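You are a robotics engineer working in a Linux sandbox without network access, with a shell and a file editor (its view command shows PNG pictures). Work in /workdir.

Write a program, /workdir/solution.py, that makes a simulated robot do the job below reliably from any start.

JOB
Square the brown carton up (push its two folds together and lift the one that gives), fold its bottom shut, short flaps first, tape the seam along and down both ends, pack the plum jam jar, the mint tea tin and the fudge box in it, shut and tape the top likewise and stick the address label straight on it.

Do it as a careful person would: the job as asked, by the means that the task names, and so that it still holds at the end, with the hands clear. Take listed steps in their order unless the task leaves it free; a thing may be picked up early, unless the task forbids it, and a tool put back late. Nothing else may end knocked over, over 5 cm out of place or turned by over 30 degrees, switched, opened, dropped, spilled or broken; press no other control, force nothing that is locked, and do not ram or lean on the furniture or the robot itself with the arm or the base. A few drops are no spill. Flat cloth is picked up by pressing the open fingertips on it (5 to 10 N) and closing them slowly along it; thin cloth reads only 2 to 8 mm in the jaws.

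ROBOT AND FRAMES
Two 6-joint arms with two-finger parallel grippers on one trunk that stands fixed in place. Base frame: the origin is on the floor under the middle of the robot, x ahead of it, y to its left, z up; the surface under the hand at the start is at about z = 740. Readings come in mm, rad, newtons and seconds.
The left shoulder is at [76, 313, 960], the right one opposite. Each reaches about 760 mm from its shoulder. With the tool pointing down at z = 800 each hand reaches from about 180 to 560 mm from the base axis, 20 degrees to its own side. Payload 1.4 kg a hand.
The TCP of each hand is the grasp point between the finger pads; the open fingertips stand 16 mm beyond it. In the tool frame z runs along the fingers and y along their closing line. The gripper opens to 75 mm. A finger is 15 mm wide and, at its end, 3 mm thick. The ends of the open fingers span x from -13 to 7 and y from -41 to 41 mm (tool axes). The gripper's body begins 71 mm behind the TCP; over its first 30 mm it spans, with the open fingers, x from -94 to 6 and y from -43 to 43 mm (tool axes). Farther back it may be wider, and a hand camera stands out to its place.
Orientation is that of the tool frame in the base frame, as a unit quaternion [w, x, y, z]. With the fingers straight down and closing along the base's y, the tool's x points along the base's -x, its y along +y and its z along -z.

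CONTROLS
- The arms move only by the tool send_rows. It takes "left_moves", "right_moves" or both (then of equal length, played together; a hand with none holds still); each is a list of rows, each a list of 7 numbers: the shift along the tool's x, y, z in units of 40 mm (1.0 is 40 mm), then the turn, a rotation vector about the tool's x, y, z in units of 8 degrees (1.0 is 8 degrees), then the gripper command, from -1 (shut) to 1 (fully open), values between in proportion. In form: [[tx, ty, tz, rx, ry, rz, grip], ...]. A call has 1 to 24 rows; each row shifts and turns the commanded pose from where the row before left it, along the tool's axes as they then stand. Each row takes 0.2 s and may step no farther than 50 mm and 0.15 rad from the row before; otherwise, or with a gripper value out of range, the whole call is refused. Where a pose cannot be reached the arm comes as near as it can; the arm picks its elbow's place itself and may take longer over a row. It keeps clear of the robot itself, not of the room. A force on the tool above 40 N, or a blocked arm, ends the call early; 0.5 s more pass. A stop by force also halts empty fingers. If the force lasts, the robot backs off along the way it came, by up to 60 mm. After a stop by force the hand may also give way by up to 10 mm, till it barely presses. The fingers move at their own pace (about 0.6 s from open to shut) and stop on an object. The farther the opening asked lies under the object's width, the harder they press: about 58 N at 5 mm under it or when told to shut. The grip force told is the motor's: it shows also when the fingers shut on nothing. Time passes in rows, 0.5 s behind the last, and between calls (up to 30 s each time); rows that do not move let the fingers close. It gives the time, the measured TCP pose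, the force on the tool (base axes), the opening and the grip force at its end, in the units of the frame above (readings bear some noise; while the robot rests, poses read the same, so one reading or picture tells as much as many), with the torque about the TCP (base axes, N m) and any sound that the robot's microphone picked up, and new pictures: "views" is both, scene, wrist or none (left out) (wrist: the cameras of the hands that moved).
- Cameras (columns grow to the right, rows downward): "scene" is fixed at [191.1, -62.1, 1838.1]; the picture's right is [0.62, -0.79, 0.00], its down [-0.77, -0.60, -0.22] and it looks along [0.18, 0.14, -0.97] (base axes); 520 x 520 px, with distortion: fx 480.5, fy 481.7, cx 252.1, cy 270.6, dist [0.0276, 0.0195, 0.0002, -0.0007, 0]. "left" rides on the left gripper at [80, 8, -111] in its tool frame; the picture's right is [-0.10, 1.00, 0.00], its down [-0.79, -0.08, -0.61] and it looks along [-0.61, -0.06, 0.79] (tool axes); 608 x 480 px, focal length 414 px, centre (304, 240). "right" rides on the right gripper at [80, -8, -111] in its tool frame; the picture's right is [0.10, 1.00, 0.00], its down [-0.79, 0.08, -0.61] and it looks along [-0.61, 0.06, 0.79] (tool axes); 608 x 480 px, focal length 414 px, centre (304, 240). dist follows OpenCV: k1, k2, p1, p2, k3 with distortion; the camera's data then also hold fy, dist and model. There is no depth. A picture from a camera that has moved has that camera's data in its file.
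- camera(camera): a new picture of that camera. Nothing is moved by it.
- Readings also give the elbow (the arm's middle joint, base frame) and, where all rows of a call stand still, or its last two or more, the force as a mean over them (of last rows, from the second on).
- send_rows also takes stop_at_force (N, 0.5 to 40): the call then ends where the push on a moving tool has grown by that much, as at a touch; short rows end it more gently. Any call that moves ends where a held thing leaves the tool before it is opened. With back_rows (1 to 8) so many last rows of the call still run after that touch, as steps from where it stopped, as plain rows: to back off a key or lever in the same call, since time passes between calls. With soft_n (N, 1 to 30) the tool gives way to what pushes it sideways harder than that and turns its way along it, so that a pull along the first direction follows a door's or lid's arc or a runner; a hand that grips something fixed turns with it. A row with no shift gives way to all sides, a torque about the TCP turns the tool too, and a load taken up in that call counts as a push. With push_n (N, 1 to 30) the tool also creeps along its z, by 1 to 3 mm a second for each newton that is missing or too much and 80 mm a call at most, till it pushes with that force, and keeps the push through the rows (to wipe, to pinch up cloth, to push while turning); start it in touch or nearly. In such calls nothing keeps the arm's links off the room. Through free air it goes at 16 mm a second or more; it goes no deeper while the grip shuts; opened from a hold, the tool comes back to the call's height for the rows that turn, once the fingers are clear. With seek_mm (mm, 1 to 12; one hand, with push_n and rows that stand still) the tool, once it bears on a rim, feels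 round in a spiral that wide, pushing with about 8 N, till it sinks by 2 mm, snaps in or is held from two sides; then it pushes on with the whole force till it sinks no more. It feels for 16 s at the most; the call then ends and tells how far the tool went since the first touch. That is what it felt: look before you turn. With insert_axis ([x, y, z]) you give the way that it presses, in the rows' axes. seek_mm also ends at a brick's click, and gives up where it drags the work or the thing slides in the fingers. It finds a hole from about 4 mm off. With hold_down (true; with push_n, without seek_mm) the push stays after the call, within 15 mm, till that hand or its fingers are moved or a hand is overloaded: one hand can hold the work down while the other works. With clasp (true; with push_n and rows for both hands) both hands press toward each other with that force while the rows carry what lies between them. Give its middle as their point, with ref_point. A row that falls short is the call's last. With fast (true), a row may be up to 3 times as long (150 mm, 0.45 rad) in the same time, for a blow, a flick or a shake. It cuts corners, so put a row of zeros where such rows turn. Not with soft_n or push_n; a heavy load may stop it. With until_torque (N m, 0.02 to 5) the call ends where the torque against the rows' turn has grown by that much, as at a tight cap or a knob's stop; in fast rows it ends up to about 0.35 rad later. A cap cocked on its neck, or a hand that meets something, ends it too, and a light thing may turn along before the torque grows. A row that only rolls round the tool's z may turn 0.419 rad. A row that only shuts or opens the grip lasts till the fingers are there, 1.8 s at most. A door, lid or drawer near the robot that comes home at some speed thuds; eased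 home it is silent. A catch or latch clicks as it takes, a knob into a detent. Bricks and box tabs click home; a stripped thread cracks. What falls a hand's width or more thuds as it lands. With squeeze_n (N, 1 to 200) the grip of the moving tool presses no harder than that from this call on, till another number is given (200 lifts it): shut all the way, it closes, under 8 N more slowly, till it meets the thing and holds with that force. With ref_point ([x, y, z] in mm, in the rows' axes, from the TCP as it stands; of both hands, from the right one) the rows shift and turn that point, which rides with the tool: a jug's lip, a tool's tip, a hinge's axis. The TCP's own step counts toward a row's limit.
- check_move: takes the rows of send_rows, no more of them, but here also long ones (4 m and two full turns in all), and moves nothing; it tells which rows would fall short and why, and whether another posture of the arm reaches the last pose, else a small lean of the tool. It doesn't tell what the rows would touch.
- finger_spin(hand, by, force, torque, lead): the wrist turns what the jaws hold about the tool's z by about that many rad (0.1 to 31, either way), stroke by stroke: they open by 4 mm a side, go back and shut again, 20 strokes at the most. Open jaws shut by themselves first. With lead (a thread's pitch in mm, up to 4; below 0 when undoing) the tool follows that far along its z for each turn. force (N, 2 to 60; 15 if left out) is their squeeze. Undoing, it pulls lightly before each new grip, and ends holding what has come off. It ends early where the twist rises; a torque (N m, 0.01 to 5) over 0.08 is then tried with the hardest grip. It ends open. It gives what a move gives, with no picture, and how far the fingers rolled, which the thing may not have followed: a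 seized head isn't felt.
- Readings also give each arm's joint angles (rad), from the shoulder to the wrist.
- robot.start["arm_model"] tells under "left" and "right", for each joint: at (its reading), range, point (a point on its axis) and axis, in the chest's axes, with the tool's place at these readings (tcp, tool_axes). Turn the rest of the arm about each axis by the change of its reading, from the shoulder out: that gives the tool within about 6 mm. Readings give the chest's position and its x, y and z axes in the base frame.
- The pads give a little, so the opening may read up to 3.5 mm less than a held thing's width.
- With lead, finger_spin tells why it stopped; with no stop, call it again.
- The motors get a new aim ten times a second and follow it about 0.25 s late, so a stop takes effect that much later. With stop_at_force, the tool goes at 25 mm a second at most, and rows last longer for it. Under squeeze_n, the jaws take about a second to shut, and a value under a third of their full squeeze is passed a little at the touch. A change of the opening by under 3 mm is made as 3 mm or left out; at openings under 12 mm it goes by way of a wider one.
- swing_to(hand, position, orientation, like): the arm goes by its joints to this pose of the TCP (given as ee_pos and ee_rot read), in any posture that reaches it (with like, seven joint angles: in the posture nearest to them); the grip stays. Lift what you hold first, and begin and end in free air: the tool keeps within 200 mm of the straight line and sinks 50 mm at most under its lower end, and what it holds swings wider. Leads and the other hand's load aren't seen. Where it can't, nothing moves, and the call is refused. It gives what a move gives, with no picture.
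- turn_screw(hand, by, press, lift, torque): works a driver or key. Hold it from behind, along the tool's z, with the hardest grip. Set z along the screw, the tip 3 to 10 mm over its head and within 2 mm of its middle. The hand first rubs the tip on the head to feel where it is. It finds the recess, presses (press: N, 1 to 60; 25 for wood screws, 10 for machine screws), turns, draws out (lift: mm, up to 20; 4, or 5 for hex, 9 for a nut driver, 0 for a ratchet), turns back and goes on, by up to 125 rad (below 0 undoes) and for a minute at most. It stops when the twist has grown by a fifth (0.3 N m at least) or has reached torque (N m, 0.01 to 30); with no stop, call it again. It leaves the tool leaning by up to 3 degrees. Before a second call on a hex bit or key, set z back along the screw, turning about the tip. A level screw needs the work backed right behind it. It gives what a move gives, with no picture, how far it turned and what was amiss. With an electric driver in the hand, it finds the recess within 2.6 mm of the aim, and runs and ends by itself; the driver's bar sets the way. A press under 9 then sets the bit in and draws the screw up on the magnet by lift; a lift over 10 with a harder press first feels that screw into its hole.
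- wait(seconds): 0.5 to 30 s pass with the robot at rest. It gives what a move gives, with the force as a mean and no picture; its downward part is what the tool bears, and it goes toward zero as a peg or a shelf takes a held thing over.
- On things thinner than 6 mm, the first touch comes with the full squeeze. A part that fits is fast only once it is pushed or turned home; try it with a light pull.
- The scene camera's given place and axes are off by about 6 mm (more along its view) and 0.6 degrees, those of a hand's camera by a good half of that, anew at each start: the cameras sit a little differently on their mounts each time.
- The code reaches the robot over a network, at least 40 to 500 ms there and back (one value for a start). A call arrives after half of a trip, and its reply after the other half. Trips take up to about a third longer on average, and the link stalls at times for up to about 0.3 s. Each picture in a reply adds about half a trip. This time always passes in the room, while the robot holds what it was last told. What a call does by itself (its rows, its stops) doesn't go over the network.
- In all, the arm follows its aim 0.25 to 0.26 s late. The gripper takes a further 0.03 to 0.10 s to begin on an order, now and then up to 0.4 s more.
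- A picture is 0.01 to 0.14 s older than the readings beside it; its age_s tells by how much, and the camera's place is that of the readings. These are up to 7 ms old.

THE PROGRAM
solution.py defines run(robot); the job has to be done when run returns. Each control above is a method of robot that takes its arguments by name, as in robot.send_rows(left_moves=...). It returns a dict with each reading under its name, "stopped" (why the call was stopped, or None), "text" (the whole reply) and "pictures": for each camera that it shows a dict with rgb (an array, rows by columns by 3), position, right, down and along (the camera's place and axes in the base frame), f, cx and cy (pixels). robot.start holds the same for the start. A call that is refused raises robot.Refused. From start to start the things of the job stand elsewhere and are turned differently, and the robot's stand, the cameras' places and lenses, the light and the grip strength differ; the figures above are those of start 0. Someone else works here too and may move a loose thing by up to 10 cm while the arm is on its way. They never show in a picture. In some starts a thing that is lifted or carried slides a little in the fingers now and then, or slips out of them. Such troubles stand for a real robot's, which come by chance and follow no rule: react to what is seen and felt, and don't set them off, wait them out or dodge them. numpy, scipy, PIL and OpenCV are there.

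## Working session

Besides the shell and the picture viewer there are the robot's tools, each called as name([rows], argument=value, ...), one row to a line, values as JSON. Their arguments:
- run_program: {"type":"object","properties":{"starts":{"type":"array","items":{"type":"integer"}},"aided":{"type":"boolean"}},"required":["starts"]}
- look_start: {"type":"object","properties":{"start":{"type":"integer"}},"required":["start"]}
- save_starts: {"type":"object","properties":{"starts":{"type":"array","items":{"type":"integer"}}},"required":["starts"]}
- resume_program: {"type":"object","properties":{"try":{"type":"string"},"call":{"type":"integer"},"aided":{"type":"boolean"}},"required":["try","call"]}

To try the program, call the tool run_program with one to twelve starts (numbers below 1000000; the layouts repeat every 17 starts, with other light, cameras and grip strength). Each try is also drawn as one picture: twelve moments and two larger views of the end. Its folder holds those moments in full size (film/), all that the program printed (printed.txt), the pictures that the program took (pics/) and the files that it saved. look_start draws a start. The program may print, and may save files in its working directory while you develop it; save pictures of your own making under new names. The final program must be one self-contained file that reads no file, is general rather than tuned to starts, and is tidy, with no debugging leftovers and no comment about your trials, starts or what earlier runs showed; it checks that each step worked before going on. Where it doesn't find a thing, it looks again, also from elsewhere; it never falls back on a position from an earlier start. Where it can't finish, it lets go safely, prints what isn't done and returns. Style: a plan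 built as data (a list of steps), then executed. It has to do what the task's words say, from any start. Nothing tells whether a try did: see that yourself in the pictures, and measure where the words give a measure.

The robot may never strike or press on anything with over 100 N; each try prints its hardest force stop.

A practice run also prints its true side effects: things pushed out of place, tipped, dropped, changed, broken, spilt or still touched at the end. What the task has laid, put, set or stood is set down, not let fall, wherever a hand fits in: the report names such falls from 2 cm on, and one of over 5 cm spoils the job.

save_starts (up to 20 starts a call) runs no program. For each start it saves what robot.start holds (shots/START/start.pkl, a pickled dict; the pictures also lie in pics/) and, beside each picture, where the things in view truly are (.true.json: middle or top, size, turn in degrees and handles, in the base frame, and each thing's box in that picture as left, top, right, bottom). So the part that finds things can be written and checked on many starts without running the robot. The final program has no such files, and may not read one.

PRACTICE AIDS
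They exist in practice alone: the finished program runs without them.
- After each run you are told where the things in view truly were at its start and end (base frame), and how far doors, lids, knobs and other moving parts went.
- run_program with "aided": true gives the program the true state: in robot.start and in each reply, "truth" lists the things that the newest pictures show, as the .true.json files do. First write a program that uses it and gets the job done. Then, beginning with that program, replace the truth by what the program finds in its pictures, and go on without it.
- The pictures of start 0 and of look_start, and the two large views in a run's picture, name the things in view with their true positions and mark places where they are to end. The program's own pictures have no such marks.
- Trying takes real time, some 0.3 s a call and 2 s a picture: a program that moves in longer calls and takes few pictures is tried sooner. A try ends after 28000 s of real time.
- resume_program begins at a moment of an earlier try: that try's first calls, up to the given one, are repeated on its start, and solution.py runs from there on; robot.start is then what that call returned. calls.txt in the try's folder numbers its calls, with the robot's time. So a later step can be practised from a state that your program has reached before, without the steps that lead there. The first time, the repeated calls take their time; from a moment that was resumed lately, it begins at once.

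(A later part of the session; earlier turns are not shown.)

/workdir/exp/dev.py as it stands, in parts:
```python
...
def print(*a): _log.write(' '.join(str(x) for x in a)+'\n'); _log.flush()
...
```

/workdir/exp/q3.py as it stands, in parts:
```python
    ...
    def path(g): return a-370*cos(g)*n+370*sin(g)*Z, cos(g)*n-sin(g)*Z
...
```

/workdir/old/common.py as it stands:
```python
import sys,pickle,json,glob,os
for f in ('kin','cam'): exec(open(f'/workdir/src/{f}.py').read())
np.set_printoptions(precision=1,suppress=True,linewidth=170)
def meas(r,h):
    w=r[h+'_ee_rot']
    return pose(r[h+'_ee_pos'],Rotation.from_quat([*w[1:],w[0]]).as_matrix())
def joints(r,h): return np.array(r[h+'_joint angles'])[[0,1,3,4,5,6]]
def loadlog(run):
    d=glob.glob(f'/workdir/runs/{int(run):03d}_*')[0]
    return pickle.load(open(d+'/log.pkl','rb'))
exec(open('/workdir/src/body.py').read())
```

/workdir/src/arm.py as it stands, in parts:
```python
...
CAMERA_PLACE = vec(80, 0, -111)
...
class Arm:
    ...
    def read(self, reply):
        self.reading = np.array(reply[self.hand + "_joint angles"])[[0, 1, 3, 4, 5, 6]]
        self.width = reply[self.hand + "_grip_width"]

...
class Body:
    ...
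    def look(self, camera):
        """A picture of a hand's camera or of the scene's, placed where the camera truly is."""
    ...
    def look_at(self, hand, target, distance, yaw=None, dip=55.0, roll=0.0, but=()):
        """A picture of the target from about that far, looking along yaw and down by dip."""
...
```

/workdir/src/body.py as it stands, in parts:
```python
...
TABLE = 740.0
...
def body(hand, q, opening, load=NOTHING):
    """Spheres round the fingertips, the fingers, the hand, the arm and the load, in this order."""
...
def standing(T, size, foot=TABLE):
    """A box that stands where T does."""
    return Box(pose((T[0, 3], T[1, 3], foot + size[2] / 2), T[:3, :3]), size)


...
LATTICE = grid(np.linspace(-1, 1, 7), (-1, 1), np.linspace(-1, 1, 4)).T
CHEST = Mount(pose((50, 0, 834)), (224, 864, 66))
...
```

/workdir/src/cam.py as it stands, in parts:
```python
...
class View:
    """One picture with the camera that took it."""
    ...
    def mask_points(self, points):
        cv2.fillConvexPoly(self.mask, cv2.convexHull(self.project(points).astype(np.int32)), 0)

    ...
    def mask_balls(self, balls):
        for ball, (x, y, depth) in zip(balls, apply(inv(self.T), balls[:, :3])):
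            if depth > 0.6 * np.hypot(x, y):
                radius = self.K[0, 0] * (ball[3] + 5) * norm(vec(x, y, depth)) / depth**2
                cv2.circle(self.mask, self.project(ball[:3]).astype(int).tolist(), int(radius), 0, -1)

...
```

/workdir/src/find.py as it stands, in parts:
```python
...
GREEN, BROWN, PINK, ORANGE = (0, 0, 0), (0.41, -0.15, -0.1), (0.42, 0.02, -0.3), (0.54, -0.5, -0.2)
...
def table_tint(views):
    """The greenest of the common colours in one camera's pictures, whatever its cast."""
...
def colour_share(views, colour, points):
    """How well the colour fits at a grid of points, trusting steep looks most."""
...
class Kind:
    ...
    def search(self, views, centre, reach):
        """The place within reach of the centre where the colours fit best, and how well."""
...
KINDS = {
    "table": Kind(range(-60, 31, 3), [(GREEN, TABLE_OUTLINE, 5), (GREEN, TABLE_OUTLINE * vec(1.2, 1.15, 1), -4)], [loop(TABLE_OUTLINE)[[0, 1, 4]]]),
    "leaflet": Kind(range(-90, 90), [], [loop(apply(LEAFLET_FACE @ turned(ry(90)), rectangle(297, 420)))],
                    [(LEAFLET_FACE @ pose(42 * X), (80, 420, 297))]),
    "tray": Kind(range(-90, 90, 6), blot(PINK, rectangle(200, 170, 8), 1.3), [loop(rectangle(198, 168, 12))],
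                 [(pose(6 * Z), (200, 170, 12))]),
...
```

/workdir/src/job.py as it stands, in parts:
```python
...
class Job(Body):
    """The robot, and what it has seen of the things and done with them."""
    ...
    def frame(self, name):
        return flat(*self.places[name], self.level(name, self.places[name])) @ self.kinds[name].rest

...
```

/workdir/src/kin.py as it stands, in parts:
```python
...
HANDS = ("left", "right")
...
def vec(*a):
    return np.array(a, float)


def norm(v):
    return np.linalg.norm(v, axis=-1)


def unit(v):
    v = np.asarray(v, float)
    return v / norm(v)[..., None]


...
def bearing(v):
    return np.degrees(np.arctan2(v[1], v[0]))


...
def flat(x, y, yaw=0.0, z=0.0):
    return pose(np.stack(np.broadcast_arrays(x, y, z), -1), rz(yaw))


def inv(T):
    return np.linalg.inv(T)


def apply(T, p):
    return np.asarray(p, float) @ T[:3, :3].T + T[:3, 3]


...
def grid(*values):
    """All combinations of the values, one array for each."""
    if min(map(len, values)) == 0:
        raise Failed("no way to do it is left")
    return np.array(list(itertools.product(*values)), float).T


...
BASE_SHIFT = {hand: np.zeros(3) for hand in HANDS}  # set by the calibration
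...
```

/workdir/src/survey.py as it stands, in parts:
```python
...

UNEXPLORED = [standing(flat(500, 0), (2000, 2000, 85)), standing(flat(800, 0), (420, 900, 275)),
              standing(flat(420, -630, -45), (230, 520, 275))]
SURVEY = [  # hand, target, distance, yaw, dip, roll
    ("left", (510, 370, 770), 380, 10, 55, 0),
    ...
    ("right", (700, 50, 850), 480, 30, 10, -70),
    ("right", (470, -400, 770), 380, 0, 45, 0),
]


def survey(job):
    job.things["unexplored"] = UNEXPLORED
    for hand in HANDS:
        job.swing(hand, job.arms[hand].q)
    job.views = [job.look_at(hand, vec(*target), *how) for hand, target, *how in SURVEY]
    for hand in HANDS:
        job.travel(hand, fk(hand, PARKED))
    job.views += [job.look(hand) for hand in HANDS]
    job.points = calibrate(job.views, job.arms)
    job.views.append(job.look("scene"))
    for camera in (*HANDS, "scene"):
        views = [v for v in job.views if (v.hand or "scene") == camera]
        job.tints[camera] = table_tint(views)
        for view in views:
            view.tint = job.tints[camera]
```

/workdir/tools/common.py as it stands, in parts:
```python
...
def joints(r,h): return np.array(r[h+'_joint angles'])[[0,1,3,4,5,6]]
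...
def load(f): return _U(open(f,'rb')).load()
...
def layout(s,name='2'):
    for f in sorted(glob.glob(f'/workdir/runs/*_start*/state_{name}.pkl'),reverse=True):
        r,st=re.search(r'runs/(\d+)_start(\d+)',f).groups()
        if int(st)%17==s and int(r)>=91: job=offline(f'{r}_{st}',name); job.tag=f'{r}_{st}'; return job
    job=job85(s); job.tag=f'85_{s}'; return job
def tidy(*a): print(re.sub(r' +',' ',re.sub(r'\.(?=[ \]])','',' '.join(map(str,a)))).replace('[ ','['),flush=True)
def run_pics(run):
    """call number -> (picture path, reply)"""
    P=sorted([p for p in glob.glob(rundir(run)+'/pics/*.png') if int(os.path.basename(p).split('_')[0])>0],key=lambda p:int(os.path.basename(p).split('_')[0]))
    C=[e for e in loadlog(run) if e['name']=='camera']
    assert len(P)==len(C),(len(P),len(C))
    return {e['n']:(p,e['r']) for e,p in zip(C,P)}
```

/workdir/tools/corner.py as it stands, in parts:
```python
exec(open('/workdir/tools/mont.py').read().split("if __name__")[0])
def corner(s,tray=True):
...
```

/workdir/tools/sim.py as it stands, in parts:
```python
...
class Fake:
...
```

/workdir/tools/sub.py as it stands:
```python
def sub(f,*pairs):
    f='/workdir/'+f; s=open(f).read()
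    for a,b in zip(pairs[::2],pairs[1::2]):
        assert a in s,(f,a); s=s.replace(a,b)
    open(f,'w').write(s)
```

View /tmp/o.png

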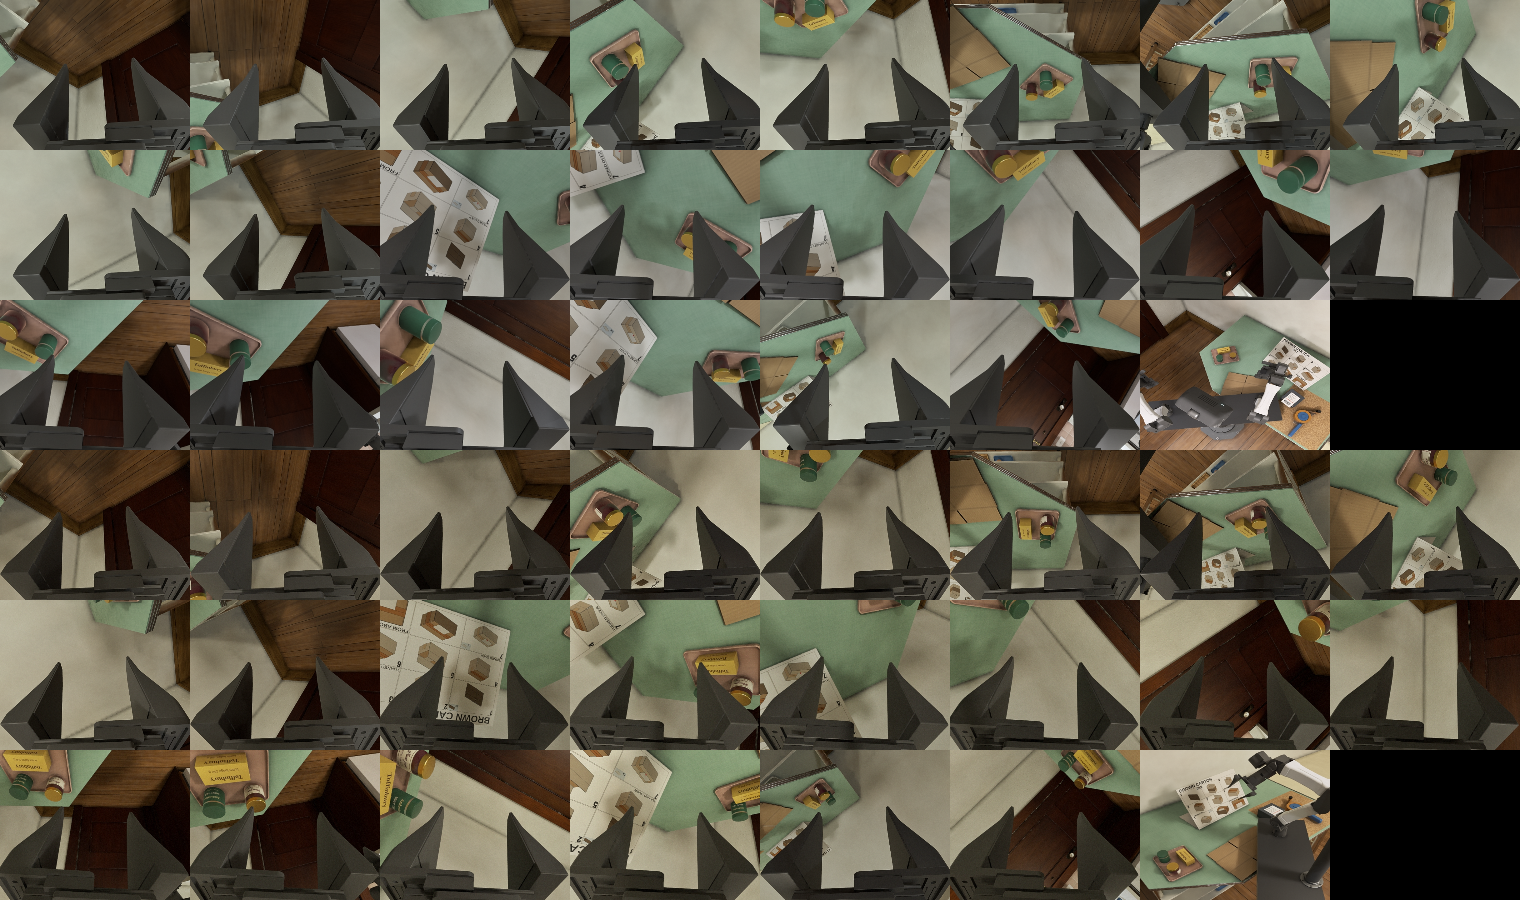

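```bash
cd /workdir && cat src/cam.py | sed -n 1,59p; cat > /tmp/a.py <<'P'
exec(open('/workdir/tools/common.py').read()); exec(open('/workdir/tools/corner.py').read())
for s in eval(sys.argv[1]):
    job=corner(s) if s in(11,13) else layout(s); r=pickle.load(open(f'/workdir/shots/{s}/start.pkl','rb')); v=View(r['pictures']['scene'])
    v.mask_points(apply(CHEST.T, LATTICE * CHEST.half))
    for h in HANDS: BASE_SHIFT[h]=np.zeros(3); v.mask_balls(body(h,joints(r,h),75))
    v.tint=table_tint([v]); t=time.time(); p,f=KINDS['table'].search([v],(550,-150),400); F=inv(job.frame('table'))
    tidy(s,job.places['table'].round(),(p-job.places['table']).round(),'%.2f'%f,'|',*[apply(F,job.frame(n)[:3,3])[:2].round() for n in('leaflet','tray','carton','feeder','gun')])
P
tools/par /tmp/a.py 'range(17)' | sort -n
```

```text
# ---------------------------------------------------------------- cameras


JAW_OUTLINE = ((8, 18, 3), (-12, 18, 3), (8, -52, 24), (-96, -52, 24))


class View:
    """One picture with the camera that took it."""

    hand = tint = edges = None

    def __init__(self, pic):
        self.rgb = np.asarray(pic["rgb"])
        self.K = np.array([[pic["f"], 0, pic["cx"]], [0, pic.get("fy", pic["f"]), pic["cy"]], [0, 0, 1.0]])
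        self.dist = np.array(pic.get("dist", np.zeros(5)), float)
        u, _, vt = np.linalg.svd(np.column_stack([pic["right"], pic["down"], pic["along"]]))
        self.T = pose(pic["position"], u @ vt)
        self.mask = np.ones(self.rgb.shape[:2], np.uint8)  # 0 where the robot is in the way

    def mask_points(self, points):
        cv2.fillConvexPoly(self.mask, cv2.convexHull(self.project(points).astype(np.int32)), 0)

    def mask_jaws(self, opening, pad=4.0):
        for s in (1, -1):
            corners = [(x, s * (opening / 2 + y), z) for x, z, thick in JAW_OUTLINE for y in (-pad, thick + pad)]
            self.mask_points(apply(self.T @ inv(self.held), corners) - pad * self.T[:3, 1])
        self.mask[-105:] = 0

    def mask_balls(self, balls):
        for ball, (x, y, depth) in zip(balls, apply(inv(self.T), balls[:, :3])):
            if depth > 0.6 * np.hypot(x, y):
                radius = self.K[0, 0] * (ball[3] + 5) * norm(vec(x, y, depth)) / depth**2
                cv2.circle(self.mask, self.project(ball[:3]).astype(int).tolist(), int(radius), 0, -1)

    def project(self, pts):
        c = apply(inv(self.T), pts)
        z = np.maximum(c[..., 2], 1.0)
        x, y = c[..., 0] / z, c[..., 1] / z
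        k1, k2, p1, p2, k3 = self.dist
        r2 = np.minimum(x * x + y * y, 1.5)
        g = 1 + r2 * (k1 + r2 * (k2 + r2 * k3))
        xd = x * g + 2 * p1 * x * y + p2 * (r2 + 2 * x * x)
        yd = y * g + p1 * (r2 + 2 * y * y) + 2 * p2 * x * y
        return np.stack([self.K[0, 0] * xd + self.K[0, 2] - 0.5, self.K[1, 1] * yd + self.K[1, 2] - 0.5], -1)

    def rays(self, px):
        px = np.asarray(px, float)
        n = cv2.undistortPoints((px + 0.5).reshape(-1, 1, 2), self.K, self.dist).reshape(px.shape)
        return np.concatenate([n, np.ones(px.shape[:-1] + (1,))], -1) @ self.T[:3, :3].T

    def on_level(self, px, z):
        d = self.rays(px)
        return self.T[:3, 3] + d * ((z - self.T[2, 3]) / d[..., 2])[..., None]

    def sample(self, pts, img=None, border=0):
        px = self.project(pts).astype(np.float32)
        return cv2.remap(self.rgb if img is None else img, px[..., 0], px[..., 1], cv2.INTER_LINEAR,
                         borderValue=border)
0 [616 -133 -0] [26 203 -30] 0.60 | [140 68] [-106 386] [-242 134] [-156 -196] [-290 -412]
1 [622 -84 -0] [-16 10 0] 0.74 | [98 -149] [-60 455] [-248 115] [-207 -233] [-276 -459]
2 [665 -87 -0] [73 225 -30] 0.50 | [136 40] [-75 445] [-207 154] [-200 -213] [-266 -425]
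3 [587 -87 -1] [23 1 1] 0.60 | [137 -96] [-63 387] [-128 106] [-109 -218] [-232 -418]
4 [545 -35 -1] [37 145 1] 0.67 | [181 48] [-109 428] [-151 123] [-135 -236] [-284 -429]
5 [670 -35 -0] [0 5 0] 0.70 | [136 -59] [-32 434] [-218 130] [-204 -220] [-273 -391]
6 [618 7 -0] [0 67 0] 0.63 | [138 -11] [-75 456] [-184 164] [-140 -200] [-269 -391]
7 [719 -34 0] [-21 44 -3] 0.72 | [181 -16] [-211 383] [-201 115] [-217 -214] [-287 -406]
8 [577 -40 -4] [29 26 1] 0.78 | [218 -41] [-52 450] [-207 119] [-83 -239] [-221 -418]
9 [567 -35 -1] [-13 29 -2] 0.53 | [136 -58] [-74 462] [-218 130] [-198 -222] [-265 -403]
10 [666 -86 -0] [-12 8 0] 0.81 | [177 -36] [-115 425] [-222 136] [-237 -221] [-283 -428]
11 [350 -490 -46] [88 152 16] 0.39 | [121 -50] [-97 437] [-281 148] [-211 -210] [-340 -391]
12 [669 -35 -0] [13 201 -30] 0.44 | [76 -158] [-60 426] [-195 123] [-202 -208] [-268 -407]
13 [312 -466 -48] [162 36 18] 0.58 | [192 -22] [-104 400] [-252 138] [-156 -254] [-247 -429]
14 [538 -35 -2] [44 177 2] 0.57 | [145 30] [-72 453] [-229 186] [-122 -248] [-254 -441]
15 [516 -34 -1] [42 88 1] 0.60 | [156 54] [-149 412] [-167 141] [-167 -225] [-295 -402]
16 [667 -134 0] [3 -0 -0] 0.84 | [110 -33] [-114 464] [-220 127] [-264 -237] [-309 -423]
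```

```bash
cd /workdir && cat > /tmp/a.py <<'P'
exec(open('/workdir/tools/common.py').read())
from PIL import Image
seen={}
for f in sorted(glob.glob('/workdir/runs/*_start*/pics/000_scene.png')+glob.glob('/workdir/shots/*/pics/000_scene.png')):
    m=re.search(r'runs/(\d+)_start(\d+)|shots/(\d+)',f); s=int(m[2] or m[3])
    if m[1] and not (os.path.exists(f.replace('pics/000_scene.png','state_1.pkl'))): continue
    seen[s]=f
R=collections.defaultdict(list)
for s,f in seen.items():
    j=json.load(open(f[:-4]+'.json')); j['rgb']=np.array(Image.open(f).convert('RGB')); v=View(j); r=pickle.load(open(f'/workdir/shots/{s%17}/start.pkl','rb'))
    v.mask_points(apply(CHEST.T, LATTICE * CHEST.half))
    for h in HANDS: v.mask_balls(body(h,joints(r,h),75))
    v.tint=table_tint([v]); P=grid(range(320,700,8),range(130,450,8),(TABLE,)).T[None]
    R[s%17].append(colour_share([v],GREEN,P).mean())
for k in sorted(R): print(k,len(R[k]),'%.2f %.2f'%(min(R[k]),max(R[k])),end=' | ')
P
python3 /tmp/a.py
```

```text
0 8 0.37 0.58 | 1 8 0.32 0.59 | 2 6 0.29 0.48 | 3 7 0.45 0.57 | 4 8 0.31 0.52 | 5 7 0.14 0.40 | 6 6 0.23 0.38 | 7 7 0.35 0.43 | 8 7 0.28 0.59 | 9 7 0.16 0.49 | 10 6 0.27 0.47 | 11 2 0.00 0.00 | 12 8 0.24 0.53 | 13 2 0.00 0.00 | 14 9 0.38 0.53 | 15 6 0.21 0.50 | 16 5 0.45 0.52 | 
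```

save_starts(starts=[28,30,45,47,62,64,79,81])

```text
shots/28: start.pkl, pics/000_scene.true.json, pics/000_right.true.json, pics/000_left.true.json
shots/30: start.pkl, pics/000_scene.true.json, pics/000_right.true.json, pics/000_left.true.json
shots/45: start.pkl, pics/000_scene.true.json, pics/000_right.true.json, pics/000_left.true.json
shots/47: start.pkl, pics/000_scene.true.json, pics/000_right.true.json, pics/000_left.true.json
shots/62: start.pkl, pics/000_scene.true.json, pics/000_right.true.json, pics/000_left.true.json
shots/64: start.pkl, pics/000_scene.true.json, pics/000_right.true.json, pics/000_left.true.json
shots/79: start.pkl, pics/000_scene.true.json, pics/000_right.true.json, pics/000_left.true.json
shots/81: start.pkl, pics/000_scene.true.json, pics/000_right.true.json, pics/000_left.true.json
```

```bash
cd /workdir && python3 /tmp/a.py | tr '|' '\n' | grep -E "^ 1[13] " ; python3 - <<'P'
exec(open('tools/sub.py').read().split("if __name__")[0])
sub('src/survey.py','''UNEXPLORED = [standing(flat(500, 0), (2000, 2000, 85)), standing(flat(800, 0), (420, 900, 275)),
              standing(flat(420, -630, -45), (230, 520, 275))]
SURVEY = [''','''UNEXPLORED = [standing(flat(500, 0), (2000, 2000, 85)), standing(flat(800, 0), (420, 900, 275)),
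              standing(flat(440, -650, -45), (290, 560, 275))]
SURVEY_AHEAD = [''','''    ("right", (470, -400, 770), 380, 0, 45, 0),
]
''','''    ("right", (470, -400, 770), 380, 0, 45, 0),
]
SURVEY_ASIDE = [
    ("left", (570, -120, 770), 380, -40, 55, 0),
    ("left", (560, -150, 770), 360, -20, 50, 50),
    ("left", (540, -180, 770), 380, -70, 45, -60),
    ("left", (450, -520, 820), 560, -70, 20, 0),
    ("left", (430, -500, 820), 560, -95, 25, 50),
    ("left", (480, -450, 820), 560, -55, 12, -60),
    ("left", (450, -330, 780), 480, -55, 35, -60),
    ("left", (400, -400, 800), 520, -80, 30, 70),
    ("left", (300, -200, 745), 430, -90, 50, 30),
    ("left", (430, -130, 745), 430, -50, 55, 0),
    ("right", (570, -120, 770), 380, 20, 55, 0),
    ("right", (560, -150, 770), 400, 50, 45, -50),
    ("right", (560, -220, 770), 400, -10, 40, 50),
    ("right", (270, -230, 745), 370, 100, 65, 0),
    ("right", (420, -480, 760), 400, -25, 55, 0),
    ("right", (410, -615, 850), 420, -80, 30, 50),
    ("right", (450, -560, 850), 400, -45, 30, 0),
    ("right", (400, -600, 850), 380, -10, 35, -50),
    ("right", (130, -620, 780), 360, -70, 55, -40),
    ("right", (-30, -600, 770), 380, -110, 60, 0),
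    ("right", (30, -620, 770), 380, -90, 50, 50),
]


def table_is_ahead(job):
    """Whether the table goes on to the left of the robot's middle; if not, the robot stands at its corner."""
    view = job.look("scene")
    view.tint = table_tint([view])
    return colour_share([view], GREEN, grid(range(320, 700, 8), range(130, 450, 8), (TABLE,)).T[None]).mean() > 0.05
''','''    job.views = [job.look_at(hand, vec(*target), *how) for hand, target, *how in SURVEY]
''','''    job.views = []
    for hand, target, *how in SURVEY_AHEAD if table_is_ahead(job) else SURVEY_ASIDE:
        with contextlib.suppress(Blocked):
            job.views.append(job.look_at(hand, vec(*target), *how))
''')
P
cat > /tmp/b.py <<'P'
exec(open('/workdir/tools/sim.py').read().split("if __name__")[0]); exec(open('/workdir/tools/corner.py').read().split('\n',1)[1])
r=pickle.load(open('/workdir/shots/11/start.pkl','rb'))
class R: start=r; Refused=Fake.Refused
for h in HANDS: BASE_SHIFT[h]=np.zeros(3)
J=job=Job(R); job.calls=0; job.notes=[]; job.n=0; job.things['unexplored']=UNEXPLORED
for hand,target,*how in SURVEY_ASIDE:
    t=time.time()
    try: job.worth=0; job.look_at(hand,vec(*target),*how)
    except Failed as e: print(hand,target,e); continue
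    T=job.arms[hand].pose; eye=apply(T,CAMERA_PLACE); d=vec(*target)-eye
    tidy(hand[0],target,how,'->',eye.round(),'d%.0f yaw%.0f dip%.0f w%.1f %.0fs'%(norm(d),bearing(d),np.degrees(np.arcsin(-unit(d)[2])),job.worth,time.time()-t))
print(job.notes)
P
timeout 300 python3 /tmp/b.py
```

```text
 11 6 0.00 0.00 
 13 6 0.00 0.00 
l (570, -120, 770) [380, -40, 55, 0] -> [357 59 1029] d380 yaw-40 dip43 w-0.2 0s
l (560, -150, 770) [360, -20, 50, 50] -> [343 -71 1046] d360 yaw-20 dip50 w0.0 0s
l (540, -180, 770) [380, -70, 45, -60] -> [448 72 1039] d380 yaw-70 dip45 w0.0 0s
l (450, -520, 820) [560, -70, 20, 0] -> [270 -26 1012] d560 yaw-70 dip20 w0.0 0s
l (430, -500, 820) [560, -95, 25, 50] -> [342 -0 1057] d560 yaw-80 dip25 w-0.3 0s
l (480, -450, 820) [560, -55, 12, -60] -> [293 65 936] d560 yaw-70 dip12 w-0.2 0s
l (450, -330, 780) [480, -55, 35, -60] -> [224 -8 1055] d480 yaw-55 dip35 w0.0 0s
l (400, -400, 800) [520, -80, 30, 70] -> [322 43 1060] d520 yaw-80 dip30 w0.0 0s
l (300, -200, 745) [430, -90, 50, 30] -> [228 67 1074] d430 yaw-75 dip50 w-0.2 0s
l (430, -130, 745) [430, -50, 55, 0] -> [228 111 1038] d430 yaw-50 dip43 w-0.2 0s
r (570, -120, 770) [380, 20, 55, 0] -> [309 -215 1029] d380 yaw20 dip43 w-0.2 0s
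r (560, -150, 770) [400, 50, 45, -50] -> [294 -247 1053] d400 yaw20 dip45 w-0.3 0s
r (560, -220, 770) [400, -10, 40, 50] -> [272 -325 1027] d400 yaw20 dip40 w-0.3 0s
r (270, -230, 745) [370, 100, 65, 0] -> [293 -361 1030] d315 yaw100 dip65 w-0.3 0s
r (420, -480, 760) [400, -25, 55, 0] -> [212 -383 1088] d400 yaw-25 dip55 w0.0 0s
r (410, -615, 850) [420, -80, 30, 50] -> [176 -336 1060] d420 yaw-50 dip30 w-0.3 0s
r (450, -560, 850) [400, -45, 30, 0] -> [205 -315 1050] d400 yaw-45 dip30 w0.0 0s
r (400, -600, 850) [380, -10, 35, -50] -> [118 -468 1068] d380 yaw-25 dip35 w-0.2 0s
r (130, -620, 780) [360, -70, 55, -40] -> [59 -426 1075] d360 yaw-70 dip55 w0.0 0s
r (-30, -600, 770) [380, -110, 60, 0] -> [35 -421 1099] d380 yaw-110 dip60 w-0.1 0s
r (30, -620, 770) [380, -90, 50, 50] -> [30 -376 1061] d380 yaw-90 dip50 w0.0 0s
[]
```

```bash
cd /workdir && cat src/ORDER && wc -l $(cat src/ORDER) && cat tools/b && cat exp/dev.py && cat exp/aid.py && ls exp tools old
```

```text
src/kin.py src/cam.py src/body.py src/arm.py src/calib.py src/fit.py src/carton.py src/survey.py src/square.py
src/gun.py
src/turn.py
src/flaps.py
src/tape.py
src/pack.py
src/label.py
src/find.py
src/see.py src/watch.py src/job.py
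   231 src/kin.py
    59 src/cam.py
   203 src/body.py
   373 src/arm.py
   120 src/calib.py
    94 src/fit.py
    47 src/carton.py
    77 src/survey.py
   191 src/square.py
   127 src/gun.py
   133 src/turn.py
   212 src/flaps.py
   128 src/tape.py
   178 src/pack.py
    71 src/label.py
   146 src/find.py
    92 src/see.py
   218 src/watch.py
   304 src/job.py
  3004 total
#!/bin/bash
cd /workdir; cat $(cat src/ORDER) exp/dev.py exp/aid.py $1 > solution.py; python3 - <<'P'
g={'__name__':'sol'}; import os; s=open('solution.py').read(); os.makedirs('/tmp/dry',exist_ok=True); os.chdir('/tmp/dry'); exec(compile(s,'solution.py','exec'),g)
for r in g['RESUME'] or (): print('resume',os.path.basename(g['_rundir'](r[0])),'call',g['load_state'](*r)[0],g['call_time'](*r))
P
python3 tools/undef.py solution.py
python3 - <<'P'
import ast,collections
t=ast.parse(''.join(open('/workdir/'+f).read() for f in open('/workdir/src/ORDER').read().split())); c=collections.Counter()
for n in t.body:
    if isinstance(n,(ast.FunctionDef,ast.ClassDef)): c[n.name]+=1
    elif isinstance(n,ast.Assign): c.update(x.id for g in n.targets for x in ast.walk(g) if isinstance(x,ast.Name) and isinstance(x.ctx,ast.Store))
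u=collections.Counter(x.id for x in ast.walk(t) if isinstance(x,ast.Name) and isinstance(x.ctx,ast.Load))
d=[k for k,v in c.items() if v>1 and k not in('YAW','LEAN','TWIST')]; e=[k for k in c if not u[k] and k!='run']
if d or e: print('duplicates',d,'unused',e)
P

# ================================================================ development only
import pickle, json, os, time, traceback
np.set_printoptions(precision=1,suppress=True,linewidth=170)
_log=open('out.txt','w')
def print(*a): _log.write(' '.join(str(x) for x in a)+'\n'); _log.flush()
RESUME=None
_tr=open('trace.txt','w')
class Spy:
    def __init__(s,robot,n): s.robot=robot; s.start=robot.start; s.n=n; s.log=[]; s.Refused=robot.Refused; s.last=robot.start
    def __getattr__(s,name):
        def f(**kw):
            r=getattr(s.robot,name)(**kw); s.n+=1; s.last=r
            s.log.append(dict(n=s.n,name=name,r={k:v for k,v in r.items() if k!='pictures'}))
            if 'left_joint angles' in r and s.job:
                import sys; fr=sys._getframe(1)
                while fr.f_code.co_name in('call','move','grip','grasp','ease','<dictcomp>'): fr=fr.f_back
                o=f'{s.n} {fr.f_code.co_name}:{fr.f_lineno} t{r["time_s"]:.0f}'
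                for h,a in s.job.arms.items():
                    a.read(r)
                    if h+'_moves' in kw or kw.get('hand')==h or name=='wait': o+=f' {h[0]} {apply(a.pose,TOE)} F{a.effort(TOE)} w{a.width:.0f}'
                s.log[-1]['order']={h:(ik(h,a.command),a.heading.copy(),ik(h,a.aim)-a.offset) for h,a in s.job.arms.items()}
                _tr.write(' '.join(o.split())+'\n'); _tr.flush()
            if r.get('stopped'): print('  STOP',s.n,r['stopped'][:150])
            for l in r.get('text','').split('\n')[1:]:
                if ':' not in l[:50] and l.strip() or 'sound' in l or 'heard' in l and not re.fullmatch('heard: (rip,? ?)+',l.strip()): print('  NOTE',s.n,l[:150])
            return r
        return f
class _P(pickle.Pickler):
    def reducer_override(s,o):
        if isinstance(o,type) and globals().get(o.__name__) is o and o.__module__==Spy.__module__: return (_cls,(o.__name__,))
        return NotImplemented
    def persistent_id(s,o): return '_cls' if o is _cls else None
def _cls(n): return globals()[n]
class _U(pickle.Unpickler):
    def persistent_load(s,p): return _cls
def mark(job,name):
    d=dict(job.__dict__); d.pop('robot'); d.pop('left',0); d.pop('kinds',0); d['views']=d['views'] if name=='1' else []; d['_base']=dict(BASE_SHIFT)
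    with open(f'state_{name}.pkl','wb') as f: _P(f).dump((job.robot.n,d))
    print('== mark',name,'call',job.robot.n,'t',[e['r']['time_s'] for e in [{'r':{'time_s':0}}]+job.robot.log if 'time_s' in e['r']][-1],'real %.0f'%(time.time()-_t0))
def _rundir(run):
    import glob
    n,_,s=str(run).partition('_')
    return glob.glob(f'/workdir/runs/{int(n):03d}_'+(f'start{s}' if s else '*'))[0]
def load_state(run,name):
    return _U(open(_rundir(run)+f'/state_{name}.pkl','rb')).load()
def call_time(run,name):
    return float(re.search(r'== mark %s call \d+ t (\S+)'%name,open(_rundir(run)+'/out.txt').read())[1])
_t0=time.time()
def show(job,*hs):
    for h in hs or HANDS:
        a=job.arms[h]; print('  ',job.robot.n,h[0],'tip',a.tip,'e',a.pose[:3,3]-a.aim[:3,3],rotvec(a.pose[:3,:3]@a.aim[:3,:3].T),'F',a.effort(),'w',a.width)
def truth(job,cam='scene'):
    return {t['name']:t for t in job.call('camera',camera=cam).get('truth',[])}
def angles(t):
    o=[]
    for n,e in t.items():
        if n=='brown carton': o.append('C%s y%s t%s'%([int(x) for x in e['centre']],e['yaw'],e['tilt']))
        elif n.startswith('brown carton') and 'now' in e and (abs(e['now'])>3 or 'wall' in n) and n[13:]!='back wall': o.append(''.join(w[0] for w in n.split()[2:])+'=%d'%e['now'])
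    print('     A',' '.join(sorted(o)))
def run(robot):
    job=JOB(robot); job.robot=Spy(robot,0); job.robot.job=job
    if RESUME:
        job.robot.n,d=load_state(*min(RESUME,key=lambda r:abs(call_time(*r)-robot.start['time_s']))); job.__dict__.update(d); BASE_SHIFT.update(d['_base'])
        for n,g in getattr(job,"goods",{}).items(): g.nudge=0; g.way=[k for k in goods_to_pack() if k.name==n][0].way
    try: main(job)
    except Exception: print(traceback.format_exc()[-900:])
    finally: pickle.dump(job.robot.log,open('log.pkl','wb'))
JOB=Body
def step(f,job,*a):
    try: return f(job,*a)
    except Failed as e:
        if not globals().get('DRY'): raise
        print('# dry',f.__name__,e)

# ---- truth stand-ins and data collection
DRY_=lambda: globals().get('DRY')
def all_truth(job):
    t={x['name']:x for x in job.robot.start.get('truth',[])}
    for e in job.robot.log:
        for x in e['r'].get('truth',[]): t[x['name']]=x
    return t
def recent_truth(job,n):
    return {x['name']:x for e in job.robot.log[-n:] for x in e['r'].get('truth',[])}
def true_carton(t,old=None):
    W=['front','right','back','left']; fl=np.zeros(8) if old is None else old[1].copy(); sh=2.0 if old is None else old[0]; A=[];B=[]
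    for n,e in t.items():
        w=n.split()[2:]
        if not n.startswith('brown carton') or 'now' not in e: continue
        if w[1]=='wall': sh=180-e['now'] if w[0]=='back' else e['now']
        else: fl[W.index(w[0])+4*(w[1]=='top')]=e['now']
    S=Carton(np.eye(4),sh,fl).shapes()
    for n,e in t.items():
        w=n.split()[2:]
        if not n.startswith('brown carton') or w==['inside']: continue
        k=0 if not w else W.index(w[0])+{'wall':0,'bottom':4,'top':8}[w[1]]
        A.append(S[k].T[:3,3]); B.append(e['centre'])
        if 'axis' in e and k>3: A.append(Carton(np.eye(4),sh,fl).frames()[k,:3,3]); B.append(e['pivot'])
    A,B=np.array(A),np.array(B,float); R=Rotation.align_vectors(B-B.mean(0),A-A.mean(0))[0].as_matrix()
    return pose(B.mean(0)-R@A.mean(0),R),sh,fl
def carton_of(job,t):
    T,sh,fl=true_carton(t,getattr(job,'_tc',None)); job._tc=(sh,fl)
    V=[Carton(T,sh,fl),Carton(T@turned(rx(180)),180-sh,fl[[6,5,4,7,2,1,0,3]])]
    V+=[Carton(c.T@turned(rz(180)),c.shear,c.flaps[[2,3,0,1,6,7,4,5]]) for c in V]
    return min(V,key=lambda c:gap(c.T,job.carton.T)[1])
def cstr(c): return ' '.join(f"at {c.T[:3,3].round()} x{(c.T[:3,0]*100).round()} z{(c.T[:3,2]*100).round()} sh{c.shear:.0f} fl{c.flaps.astype(int)}".replace('.','').split())
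def peek(job,cams=('scene',),say=True):
    t={}
    for c in cams: t.update(truth(job,c))
    c=carton_of(job,t)
    if say: print('  ',job.robot.n,cstr(c))
    return c
def keep(job,kind,**d):
    os.makedirs('data',exist_ok=True)
    with open(f'data/{job.robot.n:04d}_{kind}.pkl','wb') as f: _P(f).dump(dict(d,step=getattr(job,'_what',''),things=job.things,places=dict(job.places),poses={h:a.pose for h,a in job.arms.items()}))
def true_places(t):
    P={n:vec(*t[n]['centre'][:2],t[n]['yaw']) for n in (FUDGE,JAR,TIN) if n in t}
    if 'gift tray' in t: P['tray']=vec(*t['gift tray']['centre'][:2],t['gift tray']['yaw'])
    if 'address label' in t: e=t['address label']; P['feeder']=vec(*apply(flat(*e['centre'][:2],e['yaw']+90),-57*X)[:2],e['yaw']+90)
    if 'blue tape gun' in t: e=t['blue tape gun']; P['gun']=vec(*e['handles'][0][:2],e['yaw'])
    return P
def miss(job,name):
    p=true_places(all_truth(job)).get(name)
    if p is None or name not in job.places: return ''
    e=job.places[name]-p; e[2]=wrap(e[2],180)*(name not in(JAR,TIN)); return e
def _logged(f):
    def g(job,*a,**k):
        r=f(job,*a,**k); name=[x for x in a if isinstance(x,str) and x in KINDS][0]
        if f.__name__=='locate' and len(a[1])<5: keep(job,'locate',views=a[1],name=name,truth=all_truth(job),ok=r,centre=a[2])
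        e=miss(job,name)
        if not r or len(e) and abs(e).max()>4: print('    ',job.robot.n,f.__name__,name,r,job.places.get(name),'err',e)
        return r
    return g
locate,see_near=_logged(locate),_logged(see_near)
_look=Body.look
def look(job,camera):
    v=_look(job,camera); job.robot.views=job.robot.__dict__.get('views',[])[-4:]+[v]; return v
Body.look=look
_see_carton,_see_gun,_see_goods,_shows=see_carton,see_gun_in_hand,see_goods_in_hand,tape_shows
def see_carton(job):
    if job.seen is job.carton and job.seen_at==job.moves: return
    e,n0,before=job.carton,job.robot.n,job.seen
    try: _see_carton(job)
    except Failed: keep(job,'lost',views=job.robot.views,expected=e,seen=before,truth=recent_truth(job,job.robot.n-n0)); raise
    t=recent_truth(job,job.robot.n-n0); c=job.carton; o=''; true=None
    try:
        true=carton_of(job,t); d=(c.T[:3,3]-true.T[:3,3]); o=' | err %.0f %.0f° sh%.0f fl%s'%(norm(d),gap(c.T,true.T)[1],c.shear-true.shear,(c.flaps-true.flaps)[:4].astype(int))
        if norm(d)<3.5 and gap(c.T,true.T)[1]<2 and abs(c.shear-true.shear)<4 and abs(c.flaps-true.flaps)[:4].max()<6: o=''
    except Exception: pass
    keep(job,'carton',views=job.views,expected=e,seen=before,found=c,true=true,truth=t,holds=job.arms['right'].holds)
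    print('    ',job.robot.n,' '.join(f"{c.T[:3,3].round()} y{wrap(bearing(c.T[:,1])-90,180):.0f} sh{c.shear:.0f} {c.flaps[:4].astype(int)}{o}".replace('.','').split()))
    for n,g in job.goods.items():
        if g.packed and n in t and n in job._what: print('      ',n,apply(inv(c.T),t[n]['centre']),'tilt',t[n].get('tilt'))
def tape_shows(job):
    r=_shows(job)
    if not r: print('     tape does not show')
    return r
def see_gun_in_hand(job):
    T=job.arms['right'].pose; n0=job.robot.n; _see_gun(job); G=T@job.gun_in_hand; t=recent_truth(job,job.robot.n-n0).get('blue tape gun')
    keep(job,'gunheld',views=job.robot.views[-3:],G=G,T=T,truth=t,carton=job.carton)
    if t:
        h,c=apply(inv(G),t['handles'][0][:3]),apply(inv(G),t['centre'])-(93.5,16,0); print('     gun',apply(inv(GUN_AS_TAKEN)@job.gun_in_hand,ROLLER)-ROLLER,'err',c+(c-h)*1.4)
def see_goods_in_hand(job,hand,goods):
    T=job.arms[hand].pose; n0=job.robot.n; F0=T@inv(goods.grasp); _see_goods(job,hand,goods); F=T@inv(goods.grasp); t=recent_truth(job,job.robot.n-n0).get(goods.name)
    keep(job,'goodsheld',views=job.robot.views[-2:],name=goods.name,F=F0,found=F,T=T,truth=t,carton=job.carton); m=goods.size[2]/2*Z
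    if t: print('     held',apply(inv(F0)@F,m)-m,'err',apply(inv(F),t['centre'])-m,'tilt',t.get('tilt'),round(np.degrees(np.arccos(F[2,2]))),'w',job.arms[hand].width)
_feel=Body.feel_down
def feel_down(job,**p):
    r=_feel(job,**p); print('     felt',*[round(apply(T,TOE)[2]-TABLE,1) for T in r.values()]); return r
Body.feel_down=feel_down
_works=works
def works(job,step):
    n=[k for k,p in enumerate(PLAN) if p is step][0]
    if step.look and step.look.__name__=='see_carton': step=step._replace(look=see_carton)
    job._what=step.what; n0=job.robot.n; print(f'-- {n} {step.what}')
    ok=_works(job,step)
    if ok:
        job._next=n+1
        if n==1: keep(job,'survey',points=job.points,truth=all_truth(job))
        if job.robot.n>n0: mark(job,str(n+1))
    return ok
def main(job):
    job.sounds=[]
    try: carry_out(job,PLAN[getattr(job,'_next',0):globals().get('LAST',99)]); print('DONE')
    except Failed as e: print('GAVE UP',e); leave_off(job); print('LEFT OFF',job.left[0].what,e)
JOB=Job
exp:
aid.py
all.py
base.py
c1.py
chest.py
dev.py
e1.py
e2.py
e3.py
e4.py
e5.py
e6.py
e7.py
e8.py
e9.py
f1.py
g1.py
g2.py
k1.py
k2.py
k3.py
k4.py
l1.py
l2.py
l3.py
l4.py
p1.py
p2.py
p3.py
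probe.py
q1.py
q2.py
q3.py
q4.py
q5.py
q6.py
q7.py
r.py
s1.py
t1.py
t2.py
t3.py
t4.py
tapeaid.py
u1.py
u2.py
u3.py
v1.py

old:
common.py
exp
flaps_pinch.py
flaps_span.py
src
src_0930
src_1130
src_1300
src_1340
src_1445
src_1630
tape1.py
turn_070.py
v2
v3

tools:
b
ba.py
build.sh
calcheck.py
common.py
corner.py
crop.py
dry
endpic.py
ev_carton.py
ev_find.py
ev_gun.py
last
mont.py
o
ortho.py
par
rel.py
roller.py
s
short.py
show_carton.py
sim.py
sub.py
t
tapes.py
tapes2.py
tips.py
top.py
truth.pkl
undef.py
```

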